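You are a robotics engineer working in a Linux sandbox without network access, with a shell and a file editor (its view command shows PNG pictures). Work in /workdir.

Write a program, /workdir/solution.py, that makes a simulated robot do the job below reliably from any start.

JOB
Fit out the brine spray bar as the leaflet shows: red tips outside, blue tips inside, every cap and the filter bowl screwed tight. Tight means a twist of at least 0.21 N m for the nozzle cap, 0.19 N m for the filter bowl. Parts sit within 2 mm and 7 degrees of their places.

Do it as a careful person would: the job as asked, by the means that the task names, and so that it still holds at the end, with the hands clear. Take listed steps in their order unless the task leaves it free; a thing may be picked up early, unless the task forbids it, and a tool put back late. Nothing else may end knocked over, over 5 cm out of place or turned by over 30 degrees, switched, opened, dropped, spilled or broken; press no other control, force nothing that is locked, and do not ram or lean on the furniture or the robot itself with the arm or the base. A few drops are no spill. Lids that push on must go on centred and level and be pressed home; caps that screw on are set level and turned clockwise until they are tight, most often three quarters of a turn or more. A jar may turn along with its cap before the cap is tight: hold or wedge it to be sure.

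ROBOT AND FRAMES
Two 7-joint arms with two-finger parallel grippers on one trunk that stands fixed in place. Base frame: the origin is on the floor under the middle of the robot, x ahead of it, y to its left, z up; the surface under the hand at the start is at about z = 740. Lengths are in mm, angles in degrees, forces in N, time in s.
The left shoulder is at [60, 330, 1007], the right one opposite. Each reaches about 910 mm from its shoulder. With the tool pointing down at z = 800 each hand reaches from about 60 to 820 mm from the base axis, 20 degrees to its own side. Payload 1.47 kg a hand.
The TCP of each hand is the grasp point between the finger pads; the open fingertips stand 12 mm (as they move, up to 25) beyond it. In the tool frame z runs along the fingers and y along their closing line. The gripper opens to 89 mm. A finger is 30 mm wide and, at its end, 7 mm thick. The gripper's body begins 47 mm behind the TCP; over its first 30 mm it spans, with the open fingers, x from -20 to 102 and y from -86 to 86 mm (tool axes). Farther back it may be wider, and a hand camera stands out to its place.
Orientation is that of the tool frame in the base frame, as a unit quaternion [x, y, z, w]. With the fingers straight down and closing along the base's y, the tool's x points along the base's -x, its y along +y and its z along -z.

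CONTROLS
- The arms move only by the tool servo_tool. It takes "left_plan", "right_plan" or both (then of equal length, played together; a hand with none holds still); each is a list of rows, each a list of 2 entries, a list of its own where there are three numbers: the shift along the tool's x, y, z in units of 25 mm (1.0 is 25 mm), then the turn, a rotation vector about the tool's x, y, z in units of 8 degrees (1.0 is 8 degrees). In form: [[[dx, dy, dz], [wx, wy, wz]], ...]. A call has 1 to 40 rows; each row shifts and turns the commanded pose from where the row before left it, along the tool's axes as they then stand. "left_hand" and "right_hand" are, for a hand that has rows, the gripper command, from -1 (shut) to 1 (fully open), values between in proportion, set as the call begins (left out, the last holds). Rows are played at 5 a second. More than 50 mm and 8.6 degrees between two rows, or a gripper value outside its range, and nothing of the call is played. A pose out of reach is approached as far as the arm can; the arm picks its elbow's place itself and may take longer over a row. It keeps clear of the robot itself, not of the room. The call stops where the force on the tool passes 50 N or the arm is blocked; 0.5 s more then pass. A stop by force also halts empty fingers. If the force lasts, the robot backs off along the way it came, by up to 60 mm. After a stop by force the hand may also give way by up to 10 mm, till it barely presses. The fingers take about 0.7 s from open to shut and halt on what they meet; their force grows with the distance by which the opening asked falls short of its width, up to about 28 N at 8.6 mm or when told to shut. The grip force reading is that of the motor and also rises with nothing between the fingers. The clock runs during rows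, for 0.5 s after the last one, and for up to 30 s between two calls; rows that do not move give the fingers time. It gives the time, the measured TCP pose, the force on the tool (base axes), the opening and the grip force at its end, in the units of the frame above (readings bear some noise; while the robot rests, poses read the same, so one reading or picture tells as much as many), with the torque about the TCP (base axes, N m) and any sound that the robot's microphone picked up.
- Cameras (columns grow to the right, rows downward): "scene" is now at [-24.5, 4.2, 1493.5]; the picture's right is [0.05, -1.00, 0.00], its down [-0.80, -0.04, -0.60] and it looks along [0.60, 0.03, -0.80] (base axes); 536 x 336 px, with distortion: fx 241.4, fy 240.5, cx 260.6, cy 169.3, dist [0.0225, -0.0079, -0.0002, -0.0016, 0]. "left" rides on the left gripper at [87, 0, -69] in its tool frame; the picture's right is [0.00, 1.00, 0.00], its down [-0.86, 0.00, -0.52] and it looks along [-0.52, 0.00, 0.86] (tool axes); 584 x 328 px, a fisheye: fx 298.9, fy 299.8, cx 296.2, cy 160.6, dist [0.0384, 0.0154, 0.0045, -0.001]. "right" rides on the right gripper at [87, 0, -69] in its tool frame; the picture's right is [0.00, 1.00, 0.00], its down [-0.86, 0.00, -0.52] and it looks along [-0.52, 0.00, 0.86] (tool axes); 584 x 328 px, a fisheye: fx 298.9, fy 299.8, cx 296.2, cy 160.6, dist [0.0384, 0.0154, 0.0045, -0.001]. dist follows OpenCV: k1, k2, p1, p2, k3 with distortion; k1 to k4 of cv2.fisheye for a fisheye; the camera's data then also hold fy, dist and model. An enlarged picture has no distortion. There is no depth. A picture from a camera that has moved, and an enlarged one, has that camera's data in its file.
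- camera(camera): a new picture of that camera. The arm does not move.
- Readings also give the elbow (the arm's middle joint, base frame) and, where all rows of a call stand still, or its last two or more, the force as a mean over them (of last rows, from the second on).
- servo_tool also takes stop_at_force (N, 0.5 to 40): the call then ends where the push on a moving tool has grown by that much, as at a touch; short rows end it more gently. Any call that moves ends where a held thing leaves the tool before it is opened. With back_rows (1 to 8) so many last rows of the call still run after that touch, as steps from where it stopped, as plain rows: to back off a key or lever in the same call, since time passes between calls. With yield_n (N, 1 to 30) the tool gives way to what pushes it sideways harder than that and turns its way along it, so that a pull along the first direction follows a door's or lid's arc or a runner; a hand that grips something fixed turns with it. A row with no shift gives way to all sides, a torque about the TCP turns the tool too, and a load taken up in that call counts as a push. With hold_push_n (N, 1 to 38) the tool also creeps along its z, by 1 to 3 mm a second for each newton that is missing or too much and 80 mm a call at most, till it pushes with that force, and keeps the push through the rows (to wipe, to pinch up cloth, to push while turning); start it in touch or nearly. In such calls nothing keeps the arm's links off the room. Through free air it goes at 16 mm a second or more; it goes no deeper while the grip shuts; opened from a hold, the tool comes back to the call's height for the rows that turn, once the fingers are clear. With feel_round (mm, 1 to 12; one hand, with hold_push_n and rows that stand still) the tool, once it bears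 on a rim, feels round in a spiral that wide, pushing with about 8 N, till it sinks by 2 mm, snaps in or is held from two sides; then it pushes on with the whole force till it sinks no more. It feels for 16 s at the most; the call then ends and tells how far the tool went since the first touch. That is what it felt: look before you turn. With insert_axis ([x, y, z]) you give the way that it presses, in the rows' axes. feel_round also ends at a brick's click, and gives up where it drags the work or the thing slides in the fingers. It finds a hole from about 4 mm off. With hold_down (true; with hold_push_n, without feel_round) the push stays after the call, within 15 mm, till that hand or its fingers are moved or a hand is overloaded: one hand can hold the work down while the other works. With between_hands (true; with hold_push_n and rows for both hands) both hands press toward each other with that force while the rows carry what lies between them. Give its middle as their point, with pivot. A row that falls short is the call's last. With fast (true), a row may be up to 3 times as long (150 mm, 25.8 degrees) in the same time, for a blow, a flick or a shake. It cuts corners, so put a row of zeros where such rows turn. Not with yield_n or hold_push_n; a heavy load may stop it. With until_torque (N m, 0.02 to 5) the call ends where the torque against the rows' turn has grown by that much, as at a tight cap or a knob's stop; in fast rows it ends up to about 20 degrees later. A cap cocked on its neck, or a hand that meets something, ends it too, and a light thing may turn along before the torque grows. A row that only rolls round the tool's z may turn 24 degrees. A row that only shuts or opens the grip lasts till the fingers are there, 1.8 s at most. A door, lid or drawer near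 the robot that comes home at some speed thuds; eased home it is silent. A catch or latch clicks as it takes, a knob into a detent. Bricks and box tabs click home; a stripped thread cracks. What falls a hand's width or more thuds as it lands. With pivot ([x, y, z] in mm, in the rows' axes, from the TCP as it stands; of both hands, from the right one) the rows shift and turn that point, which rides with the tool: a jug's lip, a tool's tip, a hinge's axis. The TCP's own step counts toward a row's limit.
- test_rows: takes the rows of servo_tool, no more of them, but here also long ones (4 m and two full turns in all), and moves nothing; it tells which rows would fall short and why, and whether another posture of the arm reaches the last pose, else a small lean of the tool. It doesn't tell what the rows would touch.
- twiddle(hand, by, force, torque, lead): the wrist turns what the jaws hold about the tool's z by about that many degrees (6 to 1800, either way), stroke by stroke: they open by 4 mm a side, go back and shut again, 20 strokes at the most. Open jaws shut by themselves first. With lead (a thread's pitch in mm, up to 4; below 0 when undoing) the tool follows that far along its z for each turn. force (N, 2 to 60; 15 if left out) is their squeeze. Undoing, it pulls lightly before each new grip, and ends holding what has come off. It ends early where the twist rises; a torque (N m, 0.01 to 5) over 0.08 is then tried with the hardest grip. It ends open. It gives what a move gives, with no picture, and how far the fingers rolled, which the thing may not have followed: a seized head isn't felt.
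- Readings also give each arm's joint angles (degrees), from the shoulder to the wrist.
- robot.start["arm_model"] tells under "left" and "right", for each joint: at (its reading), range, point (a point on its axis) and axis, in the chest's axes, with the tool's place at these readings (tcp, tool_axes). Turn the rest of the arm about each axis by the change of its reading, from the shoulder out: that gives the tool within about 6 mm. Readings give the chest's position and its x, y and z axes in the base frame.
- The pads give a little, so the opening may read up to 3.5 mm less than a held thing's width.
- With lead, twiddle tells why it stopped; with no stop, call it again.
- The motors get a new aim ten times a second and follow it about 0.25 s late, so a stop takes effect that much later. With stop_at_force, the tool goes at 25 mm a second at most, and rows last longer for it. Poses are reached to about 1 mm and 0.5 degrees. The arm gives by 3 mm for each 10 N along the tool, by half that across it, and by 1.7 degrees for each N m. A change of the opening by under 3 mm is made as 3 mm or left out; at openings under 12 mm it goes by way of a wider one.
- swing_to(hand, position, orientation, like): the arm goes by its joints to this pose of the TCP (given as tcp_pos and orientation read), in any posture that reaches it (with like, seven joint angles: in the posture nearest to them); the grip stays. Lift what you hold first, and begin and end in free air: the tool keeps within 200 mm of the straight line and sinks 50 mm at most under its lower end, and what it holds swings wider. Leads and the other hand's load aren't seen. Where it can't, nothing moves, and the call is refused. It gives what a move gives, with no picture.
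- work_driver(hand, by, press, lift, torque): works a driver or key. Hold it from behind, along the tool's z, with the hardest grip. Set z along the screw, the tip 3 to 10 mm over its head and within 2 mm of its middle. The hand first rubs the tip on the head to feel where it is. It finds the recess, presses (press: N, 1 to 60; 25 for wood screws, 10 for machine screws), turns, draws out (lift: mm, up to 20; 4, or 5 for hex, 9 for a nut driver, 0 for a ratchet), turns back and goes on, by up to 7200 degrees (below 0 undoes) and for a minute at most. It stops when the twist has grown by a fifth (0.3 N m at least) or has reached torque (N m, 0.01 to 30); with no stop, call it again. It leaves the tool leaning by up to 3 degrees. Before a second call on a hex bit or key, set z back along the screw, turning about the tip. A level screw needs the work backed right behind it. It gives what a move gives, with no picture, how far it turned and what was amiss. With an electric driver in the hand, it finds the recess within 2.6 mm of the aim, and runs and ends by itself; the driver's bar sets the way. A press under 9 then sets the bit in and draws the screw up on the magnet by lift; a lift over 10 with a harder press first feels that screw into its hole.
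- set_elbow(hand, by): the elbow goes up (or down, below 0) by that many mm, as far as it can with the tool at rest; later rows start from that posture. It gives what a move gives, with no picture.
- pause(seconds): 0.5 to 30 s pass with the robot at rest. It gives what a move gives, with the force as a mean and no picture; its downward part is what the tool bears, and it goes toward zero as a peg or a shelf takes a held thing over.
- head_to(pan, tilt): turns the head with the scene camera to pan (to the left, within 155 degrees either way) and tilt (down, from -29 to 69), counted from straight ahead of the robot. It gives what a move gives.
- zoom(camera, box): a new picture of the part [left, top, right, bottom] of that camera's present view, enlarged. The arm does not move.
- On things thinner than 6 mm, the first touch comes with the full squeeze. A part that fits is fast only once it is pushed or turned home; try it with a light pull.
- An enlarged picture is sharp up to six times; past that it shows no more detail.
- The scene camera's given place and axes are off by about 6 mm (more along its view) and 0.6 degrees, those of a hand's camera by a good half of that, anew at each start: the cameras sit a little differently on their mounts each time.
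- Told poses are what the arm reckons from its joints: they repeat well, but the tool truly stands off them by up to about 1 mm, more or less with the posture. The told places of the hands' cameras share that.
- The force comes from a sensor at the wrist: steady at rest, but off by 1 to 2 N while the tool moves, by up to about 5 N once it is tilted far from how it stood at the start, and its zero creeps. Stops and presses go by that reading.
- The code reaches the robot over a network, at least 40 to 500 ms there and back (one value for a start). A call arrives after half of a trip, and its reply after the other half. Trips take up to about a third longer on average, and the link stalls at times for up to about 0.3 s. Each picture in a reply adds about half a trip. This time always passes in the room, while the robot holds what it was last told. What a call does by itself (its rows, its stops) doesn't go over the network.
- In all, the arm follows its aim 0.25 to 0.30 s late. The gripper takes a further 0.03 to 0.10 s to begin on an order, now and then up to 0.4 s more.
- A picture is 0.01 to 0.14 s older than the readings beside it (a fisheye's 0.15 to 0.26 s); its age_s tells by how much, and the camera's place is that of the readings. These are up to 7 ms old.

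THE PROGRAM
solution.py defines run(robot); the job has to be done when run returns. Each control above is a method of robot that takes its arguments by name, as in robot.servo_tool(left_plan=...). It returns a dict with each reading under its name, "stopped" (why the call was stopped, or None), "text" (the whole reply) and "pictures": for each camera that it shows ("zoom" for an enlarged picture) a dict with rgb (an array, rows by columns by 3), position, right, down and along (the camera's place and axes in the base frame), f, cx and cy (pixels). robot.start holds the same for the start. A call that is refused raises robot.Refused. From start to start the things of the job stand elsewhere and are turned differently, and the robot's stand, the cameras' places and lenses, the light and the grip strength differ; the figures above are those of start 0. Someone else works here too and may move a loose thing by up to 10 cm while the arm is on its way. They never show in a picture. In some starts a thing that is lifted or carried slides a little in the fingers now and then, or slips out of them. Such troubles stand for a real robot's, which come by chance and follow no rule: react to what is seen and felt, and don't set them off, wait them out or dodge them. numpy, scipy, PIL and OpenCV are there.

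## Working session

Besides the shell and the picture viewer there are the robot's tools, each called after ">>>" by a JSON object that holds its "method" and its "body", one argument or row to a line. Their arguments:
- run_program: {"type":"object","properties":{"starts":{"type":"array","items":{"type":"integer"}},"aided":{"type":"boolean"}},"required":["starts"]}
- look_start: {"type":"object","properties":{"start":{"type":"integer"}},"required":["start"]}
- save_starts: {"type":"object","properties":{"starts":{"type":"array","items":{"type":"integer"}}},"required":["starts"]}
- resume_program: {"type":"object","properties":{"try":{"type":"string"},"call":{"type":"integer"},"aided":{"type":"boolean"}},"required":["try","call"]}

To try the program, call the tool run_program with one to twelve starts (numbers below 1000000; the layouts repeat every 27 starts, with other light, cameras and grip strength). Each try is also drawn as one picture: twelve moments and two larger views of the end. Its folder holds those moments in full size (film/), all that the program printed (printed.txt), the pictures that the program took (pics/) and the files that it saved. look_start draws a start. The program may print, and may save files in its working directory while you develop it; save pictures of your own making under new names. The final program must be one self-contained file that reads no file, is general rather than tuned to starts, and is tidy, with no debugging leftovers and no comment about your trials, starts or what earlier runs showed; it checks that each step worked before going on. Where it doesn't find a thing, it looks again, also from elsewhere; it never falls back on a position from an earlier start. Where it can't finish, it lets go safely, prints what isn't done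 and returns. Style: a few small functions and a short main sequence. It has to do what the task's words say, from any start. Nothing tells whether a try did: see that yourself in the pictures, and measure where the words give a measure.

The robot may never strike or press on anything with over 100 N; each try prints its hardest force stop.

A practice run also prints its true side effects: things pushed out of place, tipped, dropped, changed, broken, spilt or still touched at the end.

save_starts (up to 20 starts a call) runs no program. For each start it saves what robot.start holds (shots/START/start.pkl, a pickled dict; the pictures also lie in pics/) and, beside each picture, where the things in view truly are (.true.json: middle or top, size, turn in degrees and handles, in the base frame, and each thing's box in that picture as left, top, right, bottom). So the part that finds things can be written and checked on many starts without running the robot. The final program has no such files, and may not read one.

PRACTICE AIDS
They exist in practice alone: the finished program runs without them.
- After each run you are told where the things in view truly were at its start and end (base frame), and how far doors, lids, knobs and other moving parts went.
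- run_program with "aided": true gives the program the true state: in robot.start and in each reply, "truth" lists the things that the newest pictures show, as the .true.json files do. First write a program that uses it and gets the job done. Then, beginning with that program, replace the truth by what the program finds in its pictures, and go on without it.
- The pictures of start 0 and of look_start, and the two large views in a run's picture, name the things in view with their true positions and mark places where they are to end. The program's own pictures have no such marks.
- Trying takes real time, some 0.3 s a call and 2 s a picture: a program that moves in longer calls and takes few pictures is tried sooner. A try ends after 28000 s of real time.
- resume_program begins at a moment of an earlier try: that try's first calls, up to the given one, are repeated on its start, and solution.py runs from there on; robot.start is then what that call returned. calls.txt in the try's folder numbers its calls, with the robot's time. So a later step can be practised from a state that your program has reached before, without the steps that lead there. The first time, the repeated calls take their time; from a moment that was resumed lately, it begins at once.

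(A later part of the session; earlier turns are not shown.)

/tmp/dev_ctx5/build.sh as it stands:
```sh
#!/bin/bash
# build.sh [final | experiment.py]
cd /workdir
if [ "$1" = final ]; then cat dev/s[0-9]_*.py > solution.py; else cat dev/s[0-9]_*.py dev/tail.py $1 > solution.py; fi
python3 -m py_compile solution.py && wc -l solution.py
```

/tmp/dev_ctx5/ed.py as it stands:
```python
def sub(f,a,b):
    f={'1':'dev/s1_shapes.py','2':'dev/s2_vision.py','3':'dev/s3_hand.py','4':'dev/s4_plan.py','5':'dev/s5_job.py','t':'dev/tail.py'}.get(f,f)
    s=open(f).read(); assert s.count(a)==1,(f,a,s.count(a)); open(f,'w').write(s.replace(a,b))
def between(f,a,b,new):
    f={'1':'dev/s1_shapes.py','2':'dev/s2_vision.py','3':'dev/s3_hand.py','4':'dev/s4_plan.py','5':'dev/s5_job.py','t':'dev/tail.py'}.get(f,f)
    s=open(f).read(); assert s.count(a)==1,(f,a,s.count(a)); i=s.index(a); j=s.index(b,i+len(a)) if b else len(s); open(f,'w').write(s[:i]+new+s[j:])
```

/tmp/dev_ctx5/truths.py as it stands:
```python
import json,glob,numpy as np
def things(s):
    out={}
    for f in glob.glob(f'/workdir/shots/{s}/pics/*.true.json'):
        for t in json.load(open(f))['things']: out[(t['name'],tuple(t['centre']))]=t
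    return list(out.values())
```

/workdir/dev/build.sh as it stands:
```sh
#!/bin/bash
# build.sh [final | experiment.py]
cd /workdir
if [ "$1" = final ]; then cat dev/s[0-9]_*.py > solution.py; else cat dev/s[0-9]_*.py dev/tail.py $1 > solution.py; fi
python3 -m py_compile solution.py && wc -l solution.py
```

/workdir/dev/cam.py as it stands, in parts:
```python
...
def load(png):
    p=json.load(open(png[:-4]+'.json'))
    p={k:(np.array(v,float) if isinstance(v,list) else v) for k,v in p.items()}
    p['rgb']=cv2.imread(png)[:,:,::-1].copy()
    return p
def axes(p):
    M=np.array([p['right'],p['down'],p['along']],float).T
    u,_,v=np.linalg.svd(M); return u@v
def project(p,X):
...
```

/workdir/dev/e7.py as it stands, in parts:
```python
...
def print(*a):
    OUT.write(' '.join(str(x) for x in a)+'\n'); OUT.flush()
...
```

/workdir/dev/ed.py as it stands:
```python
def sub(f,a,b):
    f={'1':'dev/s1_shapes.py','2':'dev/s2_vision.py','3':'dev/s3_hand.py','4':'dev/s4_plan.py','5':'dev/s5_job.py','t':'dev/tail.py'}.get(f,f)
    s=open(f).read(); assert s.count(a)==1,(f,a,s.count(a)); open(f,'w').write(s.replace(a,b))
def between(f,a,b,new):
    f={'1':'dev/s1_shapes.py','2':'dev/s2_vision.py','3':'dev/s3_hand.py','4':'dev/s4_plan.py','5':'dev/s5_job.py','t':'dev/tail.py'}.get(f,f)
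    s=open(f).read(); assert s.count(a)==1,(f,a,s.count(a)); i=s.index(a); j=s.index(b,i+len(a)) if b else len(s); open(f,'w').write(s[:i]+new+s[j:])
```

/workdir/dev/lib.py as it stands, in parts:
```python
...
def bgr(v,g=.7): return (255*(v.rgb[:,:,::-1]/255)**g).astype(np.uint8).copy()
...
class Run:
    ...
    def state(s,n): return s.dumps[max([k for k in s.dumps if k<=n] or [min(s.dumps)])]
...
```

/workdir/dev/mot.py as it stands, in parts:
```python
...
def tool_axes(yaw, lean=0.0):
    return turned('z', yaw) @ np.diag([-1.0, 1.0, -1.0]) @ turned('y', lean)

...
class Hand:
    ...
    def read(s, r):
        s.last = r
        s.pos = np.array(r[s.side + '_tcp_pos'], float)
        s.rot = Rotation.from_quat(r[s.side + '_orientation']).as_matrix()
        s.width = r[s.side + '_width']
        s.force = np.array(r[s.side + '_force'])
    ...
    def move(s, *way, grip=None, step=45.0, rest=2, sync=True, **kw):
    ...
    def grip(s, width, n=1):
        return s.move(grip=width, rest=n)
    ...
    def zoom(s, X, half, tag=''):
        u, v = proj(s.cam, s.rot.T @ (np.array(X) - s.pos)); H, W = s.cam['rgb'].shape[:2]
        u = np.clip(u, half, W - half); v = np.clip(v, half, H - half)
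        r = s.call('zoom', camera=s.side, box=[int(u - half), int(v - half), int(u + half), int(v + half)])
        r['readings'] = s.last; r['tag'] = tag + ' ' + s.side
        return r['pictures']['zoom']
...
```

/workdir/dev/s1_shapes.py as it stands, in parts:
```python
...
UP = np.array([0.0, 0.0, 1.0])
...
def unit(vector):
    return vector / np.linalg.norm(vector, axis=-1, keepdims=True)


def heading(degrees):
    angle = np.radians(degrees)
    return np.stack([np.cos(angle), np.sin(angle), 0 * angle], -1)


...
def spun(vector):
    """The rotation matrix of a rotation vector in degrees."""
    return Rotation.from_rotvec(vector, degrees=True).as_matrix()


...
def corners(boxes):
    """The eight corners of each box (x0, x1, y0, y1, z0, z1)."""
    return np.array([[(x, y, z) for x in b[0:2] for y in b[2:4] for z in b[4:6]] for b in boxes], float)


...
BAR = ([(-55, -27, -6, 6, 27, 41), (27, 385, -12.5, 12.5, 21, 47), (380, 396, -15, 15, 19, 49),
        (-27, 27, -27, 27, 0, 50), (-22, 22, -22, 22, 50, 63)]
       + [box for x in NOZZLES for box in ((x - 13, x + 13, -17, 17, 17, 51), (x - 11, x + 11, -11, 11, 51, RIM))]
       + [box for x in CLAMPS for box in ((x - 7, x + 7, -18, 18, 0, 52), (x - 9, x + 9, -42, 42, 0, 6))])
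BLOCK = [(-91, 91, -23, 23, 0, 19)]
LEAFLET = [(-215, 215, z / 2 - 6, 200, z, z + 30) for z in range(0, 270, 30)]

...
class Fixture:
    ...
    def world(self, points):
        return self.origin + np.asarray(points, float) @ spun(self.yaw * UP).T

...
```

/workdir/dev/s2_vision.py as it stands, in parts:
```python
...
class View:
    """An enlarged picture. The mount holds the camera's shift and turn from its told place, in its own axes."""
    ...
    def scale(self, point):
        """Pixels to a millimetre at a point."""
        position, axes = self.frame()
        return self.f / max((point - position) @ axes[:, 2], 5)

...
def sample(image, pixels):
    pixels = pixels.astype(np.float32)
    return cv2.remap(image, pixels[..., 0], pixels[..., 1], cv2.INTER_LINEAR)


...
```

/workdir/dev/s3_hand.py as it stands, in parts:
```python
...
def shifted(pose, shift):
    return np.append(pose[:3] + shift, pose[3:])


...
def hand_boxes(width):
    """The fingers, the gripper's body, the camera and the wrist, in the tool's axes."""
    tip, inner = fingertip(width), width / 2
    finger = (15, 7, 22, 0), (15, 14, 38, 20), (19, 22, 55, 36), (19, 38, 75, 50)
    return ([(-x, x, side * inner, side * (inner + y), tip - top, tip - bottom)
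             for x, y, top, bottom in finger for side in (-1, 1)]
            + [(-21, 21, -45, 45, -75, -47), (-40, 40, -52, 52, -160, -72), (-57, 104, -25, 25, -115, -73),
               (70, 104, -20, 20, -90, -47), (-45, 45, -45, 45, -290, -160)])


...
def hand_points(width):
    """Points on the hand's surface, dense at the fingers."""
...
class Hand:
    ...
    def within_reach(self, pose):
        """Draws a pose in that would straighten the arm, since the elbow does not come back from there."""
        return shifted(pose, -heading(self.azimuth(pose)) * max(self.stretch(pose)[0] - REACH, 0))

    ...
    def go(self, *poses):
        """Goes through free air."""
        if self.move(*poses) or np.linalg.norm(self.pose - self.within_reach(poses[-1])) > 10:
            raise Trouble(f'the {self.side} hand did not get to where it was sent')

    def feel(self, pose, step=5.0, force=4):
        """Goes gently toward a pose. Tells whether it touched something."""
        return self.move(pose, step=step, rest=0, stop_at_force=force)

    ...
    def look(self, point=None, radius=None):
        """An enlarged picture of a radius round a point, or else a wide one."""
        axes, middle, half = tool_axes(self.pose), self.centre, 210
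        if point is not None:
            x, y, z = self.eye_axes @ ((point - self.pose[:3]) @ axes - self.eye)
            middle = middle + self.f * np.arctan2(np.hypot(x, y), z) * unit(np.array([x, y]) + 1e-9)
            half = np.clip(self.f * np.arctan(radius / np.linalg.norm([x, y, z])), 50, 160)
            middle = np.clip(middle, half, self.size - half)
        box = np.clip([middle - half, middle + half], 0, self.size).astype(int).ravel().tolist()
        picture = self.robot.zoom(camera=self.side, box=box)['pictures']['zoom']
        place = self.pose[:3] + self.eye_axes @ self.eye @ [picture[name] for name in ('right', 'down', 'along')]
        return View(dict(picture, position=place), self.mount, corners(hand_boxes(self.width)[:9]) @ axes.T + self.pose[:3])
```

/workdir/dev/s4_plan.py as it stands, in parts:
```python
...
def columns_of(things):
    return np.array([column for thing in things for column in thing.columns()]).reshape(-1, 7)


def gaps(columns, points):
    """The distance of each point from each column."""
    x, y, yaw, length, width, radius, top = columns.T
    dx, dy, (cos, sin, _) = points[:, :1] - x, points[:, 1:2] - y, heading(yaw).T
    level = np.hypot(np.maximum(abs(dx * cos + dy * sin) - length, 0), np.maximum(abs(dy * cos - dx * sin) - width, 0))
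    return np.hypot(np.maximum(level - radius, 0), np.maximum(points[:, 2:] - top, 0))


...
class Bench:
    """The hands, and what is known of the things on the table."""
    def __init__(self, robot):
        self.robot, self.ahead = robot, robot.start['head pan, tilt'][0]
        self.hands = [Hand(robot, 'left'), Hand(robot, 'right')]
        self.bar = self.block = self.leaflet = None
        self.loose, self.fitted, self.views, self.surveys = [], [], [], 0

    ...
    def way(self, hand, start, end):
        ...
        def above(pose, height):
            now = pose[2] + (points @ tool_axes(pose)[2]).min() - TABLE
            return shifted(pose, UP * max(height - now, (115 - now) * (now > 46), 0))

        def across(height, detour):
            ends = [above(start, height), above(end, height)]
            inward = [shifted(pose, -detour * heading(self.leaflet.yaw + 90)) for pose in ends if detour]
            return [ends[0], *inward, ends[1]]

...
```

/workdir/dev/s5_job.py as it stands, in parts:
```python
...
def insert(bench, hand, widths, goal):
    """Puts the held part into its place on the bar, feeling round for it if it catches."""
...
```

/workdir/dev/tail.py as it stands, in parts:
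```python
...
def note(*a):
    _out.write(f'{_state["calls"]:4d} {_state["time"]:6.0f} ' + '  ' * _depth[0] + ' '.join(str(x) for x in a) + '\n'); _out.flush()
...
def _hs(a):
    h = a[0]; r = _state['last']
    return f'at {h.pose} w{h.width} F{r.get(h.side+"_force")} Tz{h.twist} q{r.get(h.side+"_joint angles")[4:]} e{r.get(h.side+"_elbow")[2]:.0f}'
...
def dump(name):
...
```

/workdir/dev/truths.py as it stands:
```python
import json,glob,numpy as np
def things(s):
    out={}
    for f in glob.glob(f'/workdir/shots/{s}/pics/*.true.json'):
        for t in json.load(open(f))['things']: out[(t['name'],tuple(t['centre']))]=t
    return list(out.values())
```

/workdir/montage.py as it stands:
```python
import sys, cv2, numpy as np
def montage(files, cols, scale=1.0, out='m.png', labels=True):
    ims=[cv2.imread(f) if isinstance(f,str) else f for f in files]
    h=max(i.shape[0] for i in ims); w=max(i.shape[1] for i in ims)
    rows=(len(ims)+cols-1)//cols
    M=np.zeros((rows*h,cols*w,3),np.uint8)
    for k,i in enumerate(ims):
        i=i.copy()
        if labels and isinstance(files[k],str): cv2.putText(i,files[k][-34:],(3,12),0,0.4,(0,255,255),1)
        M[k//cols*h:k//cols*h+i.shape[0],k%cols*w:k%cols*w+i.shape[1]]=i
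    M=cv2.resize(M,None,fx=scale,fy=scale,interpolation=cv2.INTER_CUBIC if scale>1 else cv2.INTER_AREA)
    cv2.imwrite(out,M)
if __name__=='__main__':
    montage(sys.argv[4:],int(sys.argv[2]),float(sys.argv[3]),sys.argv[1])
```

```bash
cd /workdir; export OMP_NUM_THREADS=1; cat > /tmp/a.py <<'E'
import sys; sys.path.insert(0,'dev')
from t8 import *
r=Run('026_start15'); s=r.state(303); bar=s['bar']
loc=lambda p:((p-bar.origin)@spun(bar.yaw*UP)).round(1)
pose=np.array([540.8,-64.5,772.0,252.,0.5,63.7]); A=tool_axes(pose)
F=np.array([-.4,2,6.1]); T=np.array([-.38,-.26,.09]); r0=np.cross(F,T)/(F@F)*1000
for t in range(-30,31,10):
    p=r0+unit(F)*t; print(loc(pose[:3]+p),(p@A).round(1))
for c in ([242,-17,51],[244,-17,51],[250,-17,51]):
    print(c,((bar.world(c)-pose[:3])@A).round(1))
cols=columns_of([bar]); 
for z in (772,767.3):
    pose[2]=z; pts=hand_points(20)@A.T+pose[:3]; G=gaps(cols,pts); i,j=np.unravel_index(G.argmin(),G.shape); print(G.min(),hand_points(20)[i],loc(pts[i]),BAR[j])
print(hand_boxes(20))
E
python3 /tmp/a.py
```

```text
[248.7 -14.7  24.4] [-28.3  62.2 -39. ]
[245.6 -15.4  33.9] [-18.6  60.8 -40.8]
[242.4 -16.   43.4] [ -8.9  59.3 -42.5]
[239.3 -16.6  52.9] [  0.9  57.8 -44.2]
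[236.2 -17.2  62.4] [ 10.6  56.4 -46. ]
[233.1 -17.9  71.9] [ 20.4  54.9 -47.7]
[230.  -18.5  81.3] [ 30.1  53.4 -49.4]
[242, -17, 51] [ -2.   58.3 -45.8]
[244, -17, 51] [ -2.8  58.9 -47.5]
[250, -17, 51] [ -5.4  60.7 -52.6]
1.475302940856384 [  9.5   48.   -24.91] [216.2 -19.5  52. ] (208, 222, -18, 18, 0, 52)
1.475302940856384 [  9.5   48.   -24.91] [216.2 -19.5  47.3] (208, 222, -18, 18, 0, 52)
[(-15, 15, -10.0, -17.0, np.float64(3.090908339470083), np.float64(25.090908339470083)), (-15, 15, 10.0, 17.0, np.float64(3.090908339470083), np.float64(25.090908339470083)), (-15, 15, -10.0, -24.0, np.float64(-12.909091660529917), np.float64(5.090908339470083)), (-15, 15, 10.0, 24.0, np.float64(-12.909091660529917), np.float64(5.090908339470083)), (-19, 19, -10.0, -32.0, np.float64(-29.909091660529917), np.float64(-10.909091660529917)), (-19, 19, 10.0, 32.0, np.float64(-29.909091660529917), np.float64(-10.909091660529917)), (-19, 19, -10.0, -48.0, np.float64(-49.90909166052992), np.float64(-24.909091660529917)), (-19, 19, 10.0, 48.0, np.float64(-49.90909166052992), np.float64(-24.909091660529917)), (-21, 21, -45, 45, -75, -47), (-40, 40, -52, 52, -160, -72), (-57, 104, -25, 25, -115, -73), (70, 104, -20, 20, -90, -47), (-45, 45, -45, 45, -290, -160)]
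```

```bash
cd /workdir; cat > dev/x7.py <<'E'
def experiment(robot):
    b = Bench(robot); _state['last'] = robot.start; l, h = b.hands
    l.go(np.array([206, 626, 1049, l.aim[3] + 60, 0, 0.]))
    sc = robot.start['pictures']['scene']; out = []
    def shot():
        p = (h.pose[:3] - 50 * tool_axes(h.pose)[:, 2] - sc['position']) @ np.array([sc['right'], sc['down'], sc['along']]).T
        u = np.array([sc['cx'], sc['cy']]) + sc['f'] * p[:2] / p[2]
        z = robot.zoom(camera='scene', box=[int(u[0] - 48), int(u[1] - 48), int(u[0] + 48), int(u[1] + 48)])['pictures']['zoom']
        out.append((z, h.pose.copy(), h.width)); pickle.dump(out, open('hand.pkl', 'wb'))
    h.go(np.array([420, -60, 1050, 174, 0, 0.])); h.go(np.array([420, -60, 1050, 174, 0, 46.])); note(_hs([h]))
    for w in (0, 20, 45, 89): h.grip(w); shot()
    h.go(np.array([420, -60, 1050, 174, 0, 0.])); h.go(np.array([420, -60, 1050, 84, 0, 0.]))
    d = unit(sc['position'] - h.pose[:3]); roll = max((46, -46), key=lambda r: abs(tool_axes(np.array([0, 0, 0, 84, r, 0.]))[:, 1] @ d))
    h.move(np.array([420, -60, 1050, 84, roll, 0.])); h.grip(20); shot(); note(_hs([h]))
    h.go(np.array([420, -60, 1050, 84, 0, 0.]))
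    h.go(np.array([527, -127, 960, 197.6, 0, 0.])); h.go(np.array([527, -127, 883, 197.6, 0, 60.])); note(_hs([h]))
    h.move(np.array([606.8, -196.2, 895.9, 250, 0, -25.])); note('direct', _hs([h]))
    st = robot.start
    try:
        r = robot.swing_to(hand='right', position=st['right_tcp_pos'], orientation=st['right_orientation'], like=st['right_joint angles']); h.read(r); note('swing', _hs([h]), r['right_joint angles'], r['text'][:300])
    except robot.Refused as e: note('refused', e)
E
dev/build.sh dev/x7.py
```

```text
1482 solution.py
```

>>> {"method": "run_program", "body": {
  "starts": [0]
}}

```text
start 0: the program ran to its end; ended at 29 s after 16 calls; force stops 0; side effects: none; picture: runs/028_start0/film.png
truly, at the start (base frame, mm): tip strainer middle [635.0, 181.0, 754.0], turned 34.0 degrees; red spray tip middle [379.0, 20.0, 749.0], turned 159.0 degrees; tip strainer middle [662.0, 4.0, 754.0], turned -173.0 degrees; blue spray tip middle [468.0, -294.0, 749.0], turned -24.0 degrees; tip strainer middle [580.0, -23.0, 754.0], turned -102.0 degrees; blue spray tip middle [420.0, 6.0, 749.0], turned -18.0 degrees; tip strainer middle [515.0, -2.0, 754.0], turned -176.0 degrees; red spray tip middle [373.0, -152.0, 749.0], turned 180.0 degrees; filter screen middle [680.0, -55.0, 770.0], turned 82.0 degrees; nozzle cap middle [412.0, 195.0, 748.0], turned -174.0 degrees; nozzle cap middle [582.0, 281.0, 748.0], turned -59.0 degrees; nozzle cap middle [646.0, -205.0, 748.0], turned 155.0 degrees; nozzle cap middle [396.0, -202.0, 748.0], turned 135.0 degrees; filter bowl middle [486.0, 343.0, 765.0], turned -37.0 degrees; strainer block middle [490.0, 120.0, 749.0], turned -90.0 degrees
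truly, at the end (base frame, mm): tip strainer middle [635.0, 181.0, 754.0], turned 34.0 degrees; red spray tip middle [379.0, 20.0, 749.0], turned 159.0 degrees; tip strainer middle [662.0, 4.0, 754.0], turned -173.0 degrees; blue spray tip middle [468.0, -294.0, 749.0], turned -24.0 degrees; tip strainer middle [580.0, -23.0, 754.0], turned -102.0 degrees; blue spray tip middle [420.0, 6.0, 749.0], turned -18.0 degrees; tip strainer middle [515.0, -2.0, 754.0], turned -176.0 degrees; red spray tip middle [373.0, -152.0, 749.0], turned 180.0 degrees; filter screen middle [680.0, -55.0, 770.0], turned 82.0 degrees; nozzle cap middle [412.0, 195.0, 748.0], turned -174.0 degrees; nozzle cap middle [582.0, 281.0, 748.0], turned -59.0 degrees; nozzle cap middle [646.0, -205.0, 748.0], turned 155.0 degrees; nozzle cap middle [396.0, -202.0, 748.0], turned 135.0 degrees; filter bowl middle [486.0, 343.0, 765.0], turned -37.0 degrees; strainer block middle [490.0, 120.0, 749.0], turned -90.0 degrees
                                              ~~~~~~~~~~~~~~~~~~~~~~~~~~~~~^^^^
TypeError: 'NoneType' object is not subscriptable
```

```bash
cd /workdir; cat runs/028_start0/log.txt | cut -c1-200; cat runs/028_start0/calls.txt | tail -5
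```

```text
   3     12 at [ 419.3  -59.6 1051.2  174.1   -0.2   45.8] w88.9 F[-0.2, 0.8, 0.0] Tz-0.08 q[-55.8, 51.9, 89.4] e1296
  16     29 Traceback (most recent call last):
  File "solution.py", line 1459, in run
    try: (globals().get('experiment') or _run)(_Robot(robot))
         ~~~~~~~~~~~~~~~~~~~~~~~~~~~~~~~~~~~~~^^^^^^^^^^^^^^^
  File "solution.py", line 1475, in experiment
    h.move(np.array([420, -60, 1050, 84, roll, 0.])); h.grip(20); shot(); note(_hs([h]))
                                                                               ~~~^^^^^
  File "solution.py", line 1421, in _hs
    return f'at {h.pose} w{h.width} F{r.get(h.side+"_force")} Tz{h.twist} q{r.get(h.side+"_joint angles")[4:]} e{r.get(h.side+"_elbow")[2]:.0f}'
                                                                            ~~~~~~~~~~~~~~~~~~~~~~~~~~~~~^^^^
TypeError: 'NoneType' object is not subscriptable

12 21.3 s servo_tool
13 24.9 s servo_tool
14 27.4 s servo_tool
15 29.0 s servo_tool
16 29.1 s zoom
```

```bash
cd /workdir; export OMP_NUM_THREADS=1; cat > dev/t12.py <<'E'
import sys; sys.path.insert(0,'dev')
from lib import *
out=pickle.load(open('runs/028_start0/hand.pkl','rb')); ims=[]
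for z,pose,w in out:
    v=View(z,np.zeros(6)); im=bgr(v,.55); A=tool_axes(pose)
    sh=np.array(eval(sys.argv[1])) if len(sys.argv)>1 else np.zeros(2)
    k=2; im=cv2.resize(im,None,fx=k*330/im.shape[0],fy=k*330/im.shape[0],interpolation=cv2.INTER_CUBIC); sc=im.shape[0]/v.value.shape[0]
    for c in corners(hand_boxes(w))@A.T+pose[:3]:
        u=((v.project(c)*sc+sh)*16).astype(np.int32); cv2.polylines(im,[cv2.convexHull(u)],True,(0,0,255),1,cv2.LINE_AA,4)
    cv2.putText(im,f'w{w} {v.scale(pose[:3])*sc:.2f}px/mm',(5,20),0,.6,(255,0,0),2); ims.append(im[:660,:660])
ims=[cv2.resize(i,(660,660)) for i in ims]
cv2.imwrite('v/a.png',np.vstack([np.hstack(ims[1:3]),np.hstack(ims[3:5])]))
E
rm -f v/a.png; python3 dev/t12.py
```

```text
(no output)
```

View /workdir/v/a.png

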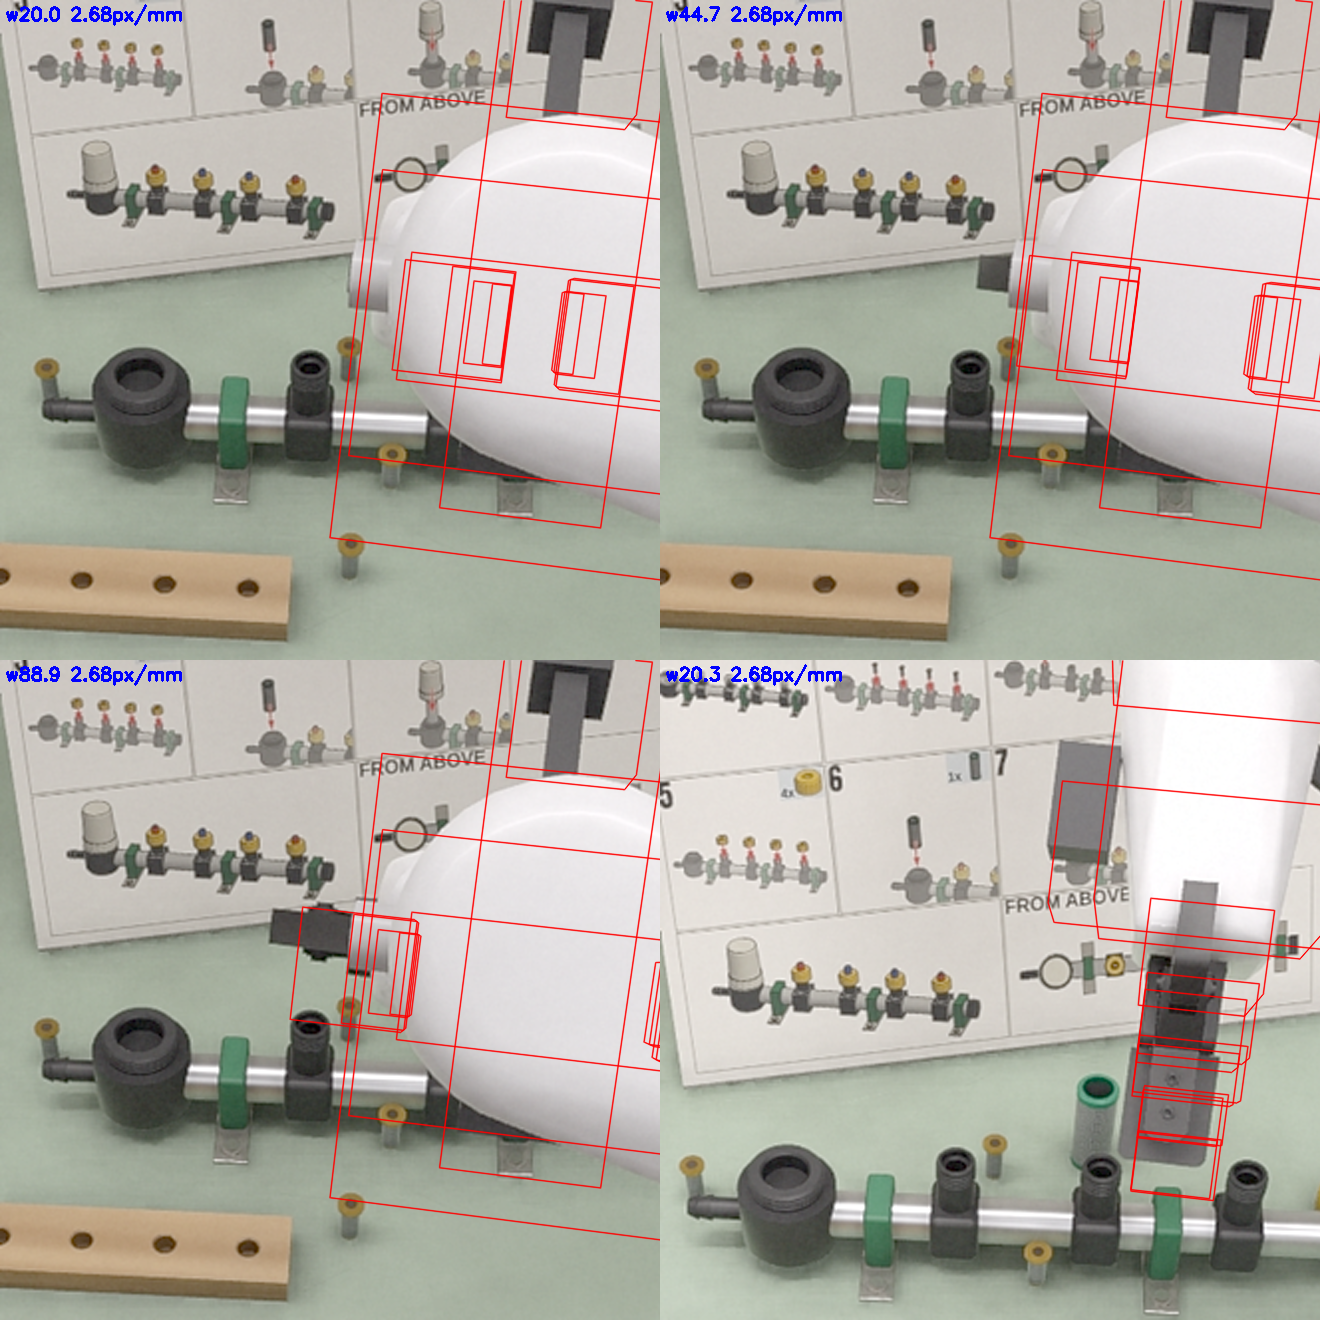

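```bash
cd /workdir; python3 - <<'E'
import sys; sys.path.insert(0,'dev')
from ed import *
sub('dev/x7.py',"h.go(np.array([420, -60, 1050, 174, 0, 46.])); note(_hs([h]))","h.go(np.array([420, -60, 1050, 174, 0, -44.]))")
sub('dev/x7.py',"h.grip(20); shot(); note(_hs([h]))","h.grip(20); shot()")
E
dev/build.sh dev/x7.py
```

```text
1482 solution.py
```

>>> {"method": "run_program", "body": {
  "starts": [0]
}}

```text
start 0: the program ran to its end; ended at 48 s after 21 calls; force stops 0; side effects: none; picture: runs/029_start0/film.png
truly, at the start (base frame, mm): tip strainer middle [635.0, 181.0, 754.0], turned 34.0 degrees; red spray tip middle [379.0, 20.0, 749.0], turned 159.0 degrees; tip strainer middle [662.0, 4.0, 754.0], turned -173.0 degrees; blue spray tip middle [468.0, -294.0, 749.0], turned -24.0 degrees; tip strainer middle [580.0, -23.0, 754.0], turned -102.0 degrees; blue spray tip middle [420.0, 6.0, 749.0], turned -18.0 degrees; tip strainer middle [515.0, -2.0, 754.0], turned -176.0 degrees; red spray tip middle [373.0, -152.0, 749.0], turned 180.0 degrees; filter screen middle [680.0, -55.0, 770.0], turned 82.0 degrees; nozzle cap middle [412.0, 195.0, 748.0], turned -174.0 degrees; nozzle cap middle [582.0, 281.0, 748.0], turned -59.0 degrees; nozzle cap middle [646.0, -205.0, 748.0], turned 155.0 degrees; nozzle cap middle [396.0, -202.0, 748.0], turned 135.0 degrees; filter bowl middle [486.0, 343.0, 765.0], turned -37.0 degrees; strainer block middle [490.0, 120.0, 749.0], turned -90.0 degrees
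truly, at the end (base frame, mm): tip strainer middle [635.0, 181.0, 754.0], turned 34.0 degrees; red spray tip middle [379.0, 20.0, 749.0], turned 159.0 degrees; tip strainer middle [662.0, 4.0, 754.0], turned -173.0 degrees; blue spray tip middle [468.0, -294.0, 749.0], turned -24.0 degrees; tip strainer middle [580.0, -23.0, 754.0], turned -102.0 degrees; blue spray tip middle [420.0, 6.0, 749.0], turned -18.0 degrees; tip strainer middle [515.0, -2.0, 754.0], turned -176.0 degrees; red spray tip middle [373.0, -152.0, 749.0], turned 180.0 degrees; filter screen middle [680.0, -55.0, 770.0], turned 82.0 degrees; nozzle cap middle [412.0, 195.0, 748.0], turned -174.0 degrees; nozzle cap middle [582.0, 281.0, 748.0], turned -59.0 degrees; nozzle cap middle [646.0, -205.0, 748.0], turned 155.0 degrees; nozzle cap middle [396.0, -202.0, 748.0], turned 135.0 degrees; filter bowl middle [486.0, 343.0, 765.0], turned -37.0 degrees
```

```bash
cd /workdir; export OMP_NUM_THREADS=1; cut -c1-420 runs/029_start0/log.txt; sed -i 's/028_start0/029_start0/' dev/t12.py; rm -f v/a.png; python3 dev/t12.py "(-10,-30)"
```

```text
  19     39 at [ 526.6 -126.3  883.6  197.6   -0.1   60. ] w20.3 F[0.0, 0.8, -0.6] Tz-0.1 q[-1.8, -50.9, 22.8] e1257
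  20     44 direct at [ 606.7 -195.4  896.5  250.    -0.1  -24.9] w20.3 F[-0.2, -0.3, -0.3] Tz0.01 q[-44.3, 93.4, -29.3] e1193
  21     48 swing at [ 498.6 -282.3 1013.1  360.1   -0.1    0. ] w20.3 F[-0.2, 0.3, 0.2] Tz0.0 q[-12.9, 71.4, -163.3] e1298 [70.4, -14.2, -58.5, 116.6, -12.9, 71.4, -163.3] time_s: 47.9
left_tcp_pos: [204.9, 625.6, 1049.9]
left_orientation: [-0.502, 0.865, -0.001, -0.002]
left_force: [0.2, -0.2, 0.2]
left_torque: [0.02, 0.04, 0.0]
left_width: 88.9
left_grip_force: 0.1
left_joint angles: [-4.6, -43.6, -41.6, 128.8, -27.3, 87.2, -155.6]
left_elbow: [-116.1, 350.9, 1246.0
```

View /workdir/v/a.png

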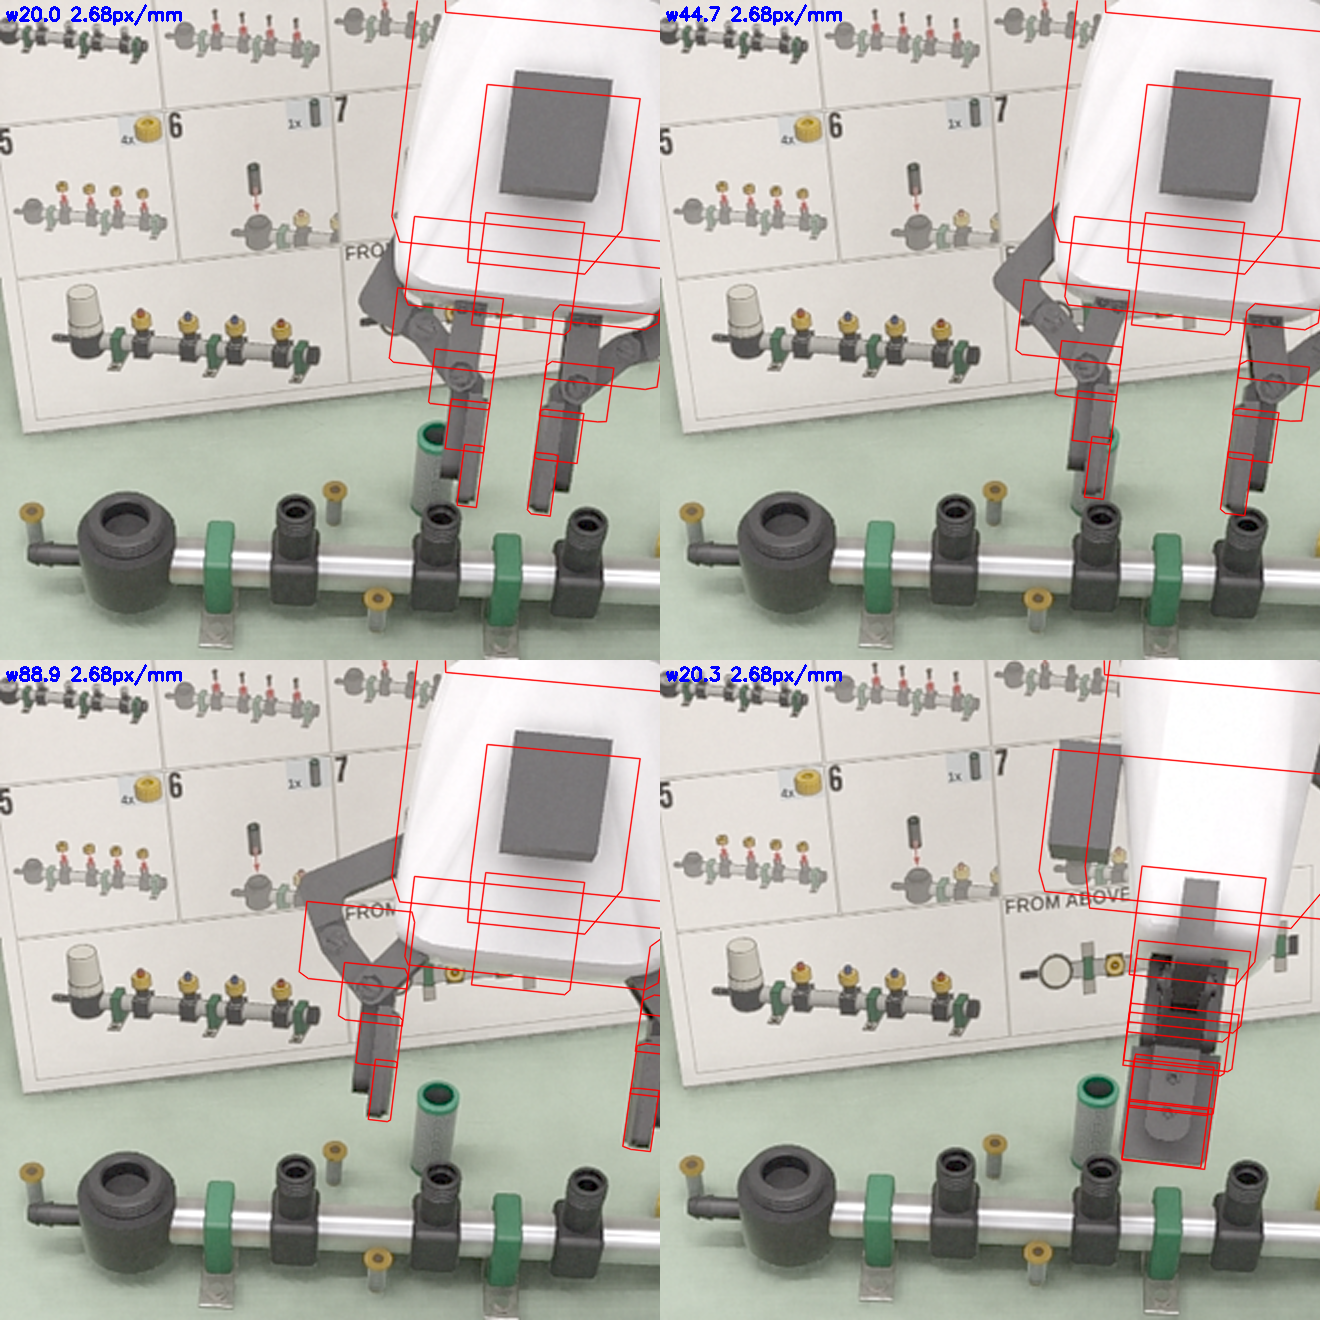

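```bash
cd /workdir; export OMP_NUM_THREADS=1; rm -rf /tmp/dev_ctx6; cp -r dev /tmp/dev_ctx6; python3 - <<'E'
import sys; sys.path.insert(0,'dev')
from ed import *
sub('3',"finger = (15, 7, 22, 0), (15, 14, 38, 20), (19, 22, 55, 36), (19, 38, 75, 50)","finger = (15, 7.5, 38, 0), (9, 14, 38, 9), (16, 22, 55, 36), (16, 38, 75, 50), (9, 53, 95, 60)")
sub('3',"[(-21, 21, -45, 45, -75, -47)","[(-21, 21, -50, 50, -75, -47)")
sub('3',"""        return View(dict(picture, position=place), self.mount, corners(hand_boxes(self.width)[:9]) @ axes.T + self.pose[:3])""",
"""        fingers = corners(hand_boxes(self.width)[:11]) @ axes.T + self.pose[:3]
        return View(dict(picture, position=place), self.mount, fingers)""")
sub('3',"""        if self.move(*poses) or np.linalg.norm(self.pose - self.within_reach(poses[-1])) > 10:
            raise""","""        if self.move(*poses) or np.linalg.norm(self.pose - self.within_reach(poses[-1])) > 10:
            if self.joints[5] < 0:
                self.unfold()
            raise""")
sub('3',"""    def feel(self, pose""","""    def unfold(self):
        \"\"\"Takes an arm whose wrist is bent over backward to the posture in which it began.\"\"\"
        names = 'tcp_pos', 'orientation', 'joint angles'
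        position, orientation, like = (self.robot.start[f'{self.side}_{name}'] for name in names)
        self.move(shifted(self.aim, 60 * UP))
        self.read(self.robot.swing_to(hand=self.side, position=position, orientation=orientation, like=like))

    def feel(self, pose""")
sub('1',"LEAFLET = [(-215, 215, z / 2 - 6, 200, z, z + 30) for z in range(0, 270, 30)]",
"LEAFLET = [(-215, 215, z / 2 - 3, 200, z, z + 15 + 15 * (z > 45)) for z in (0, 15, 30, 45, *range(60, 270, 30))]")
sub('2',"""    return cv2.remap(image, pixels[..., 0], pixels[..., 1], cv2.INTER_LINEAR)""",
"""    return cv2.remap(image, pixels[..., 0], pixels[..., 1], cv2.INTER_LINEAR) if pixels.size else pixels[..., 0]""")
sub('4',"""        self.loose, self.fitted, self.views, self.surveys = [], [], [], 0""","""        self.loose, self.fitted, self.views, self.misses, self.surveys = [], [], [], [], 0""")
sub('4',"""            inward = [shifted(pose, -detour * heading(self.leaflet.yaw + 90)) for pose in ends if detour]
            return [ends[0], *inward, ends[1]]""","""            # The wrist may flip over if a steep lean changes together with the yaw.
            level = [[above(np.append(pose[:5], 20), height)] if pose[5] > 40 else [] for pose in (start, end)]
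            inward = [shifted((pose or [other])[0], -detour * heading(self.leaflet.yaw + 90))
                      for pose, other in zip(level, ends) if detour]
            return [ends[0], *level[0], *inward, *level[1], ends[1]]""")
E
sed -n '/def way/,/def make_way/p' dev/s4_plan.py
```

```text
    def way(self, hand, start, end):
        """Up, across and down: the lowest way between two poses that is clear of things and within reach."""
        points, columns = hand_points(round(hand.width)), self.columns()
        points = np.vstack([points, hand.held.hull()]) if hand.held else points

        def above(pose, height):
            now = pose[2] + (points @ tool_axes(pose)[2]).min() - TABLE
            return shifted(pose, UP * max(height - now, (115 - now) * (now > 46), 0))

        def across(height, detour):
            ends = [above(start, height), above(end, height)]
            # The wrist may flip over if a steep lean changes together with the yaw.
            level = [[above(np.append(pose[:5], 20), height)] if pose[5] > 40 else [] for pose in (start, end)]
            inward = [shifted((pose or [other])[0], -detour * heading(self.leaflet.yaw + 90))
                      for pose, other in zip(level, ends) if detour]
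            return [ends[0], *level[0], *inward, *level[1], ends[1]]

        def faults(poses, margin=0):
            route, wider = hand.route(poses, 20, 10)[1:-1], columns + [0, 0, 0, 0, 0, margin, 0]
            return (any(clearance(wider, points @ tool_axes(pose).T + pose[:3]) < 10 for pose in route),
                    any(hand.strain(pose) == np.inf for pose in route))

        if hand.held and self.leaflet and not any(faults(across(40, 0), 15)):
            return across(40, 0)
        ways = [across(*choice) for choice in product((115, 150), (0, 80, 160)) if self.leaflet] + [across(285, 0)]
        return next((way for way in ways if not any(faults(way))), None) or min(ways[::-1], key=faults)

    def make_way(self, hand):
```

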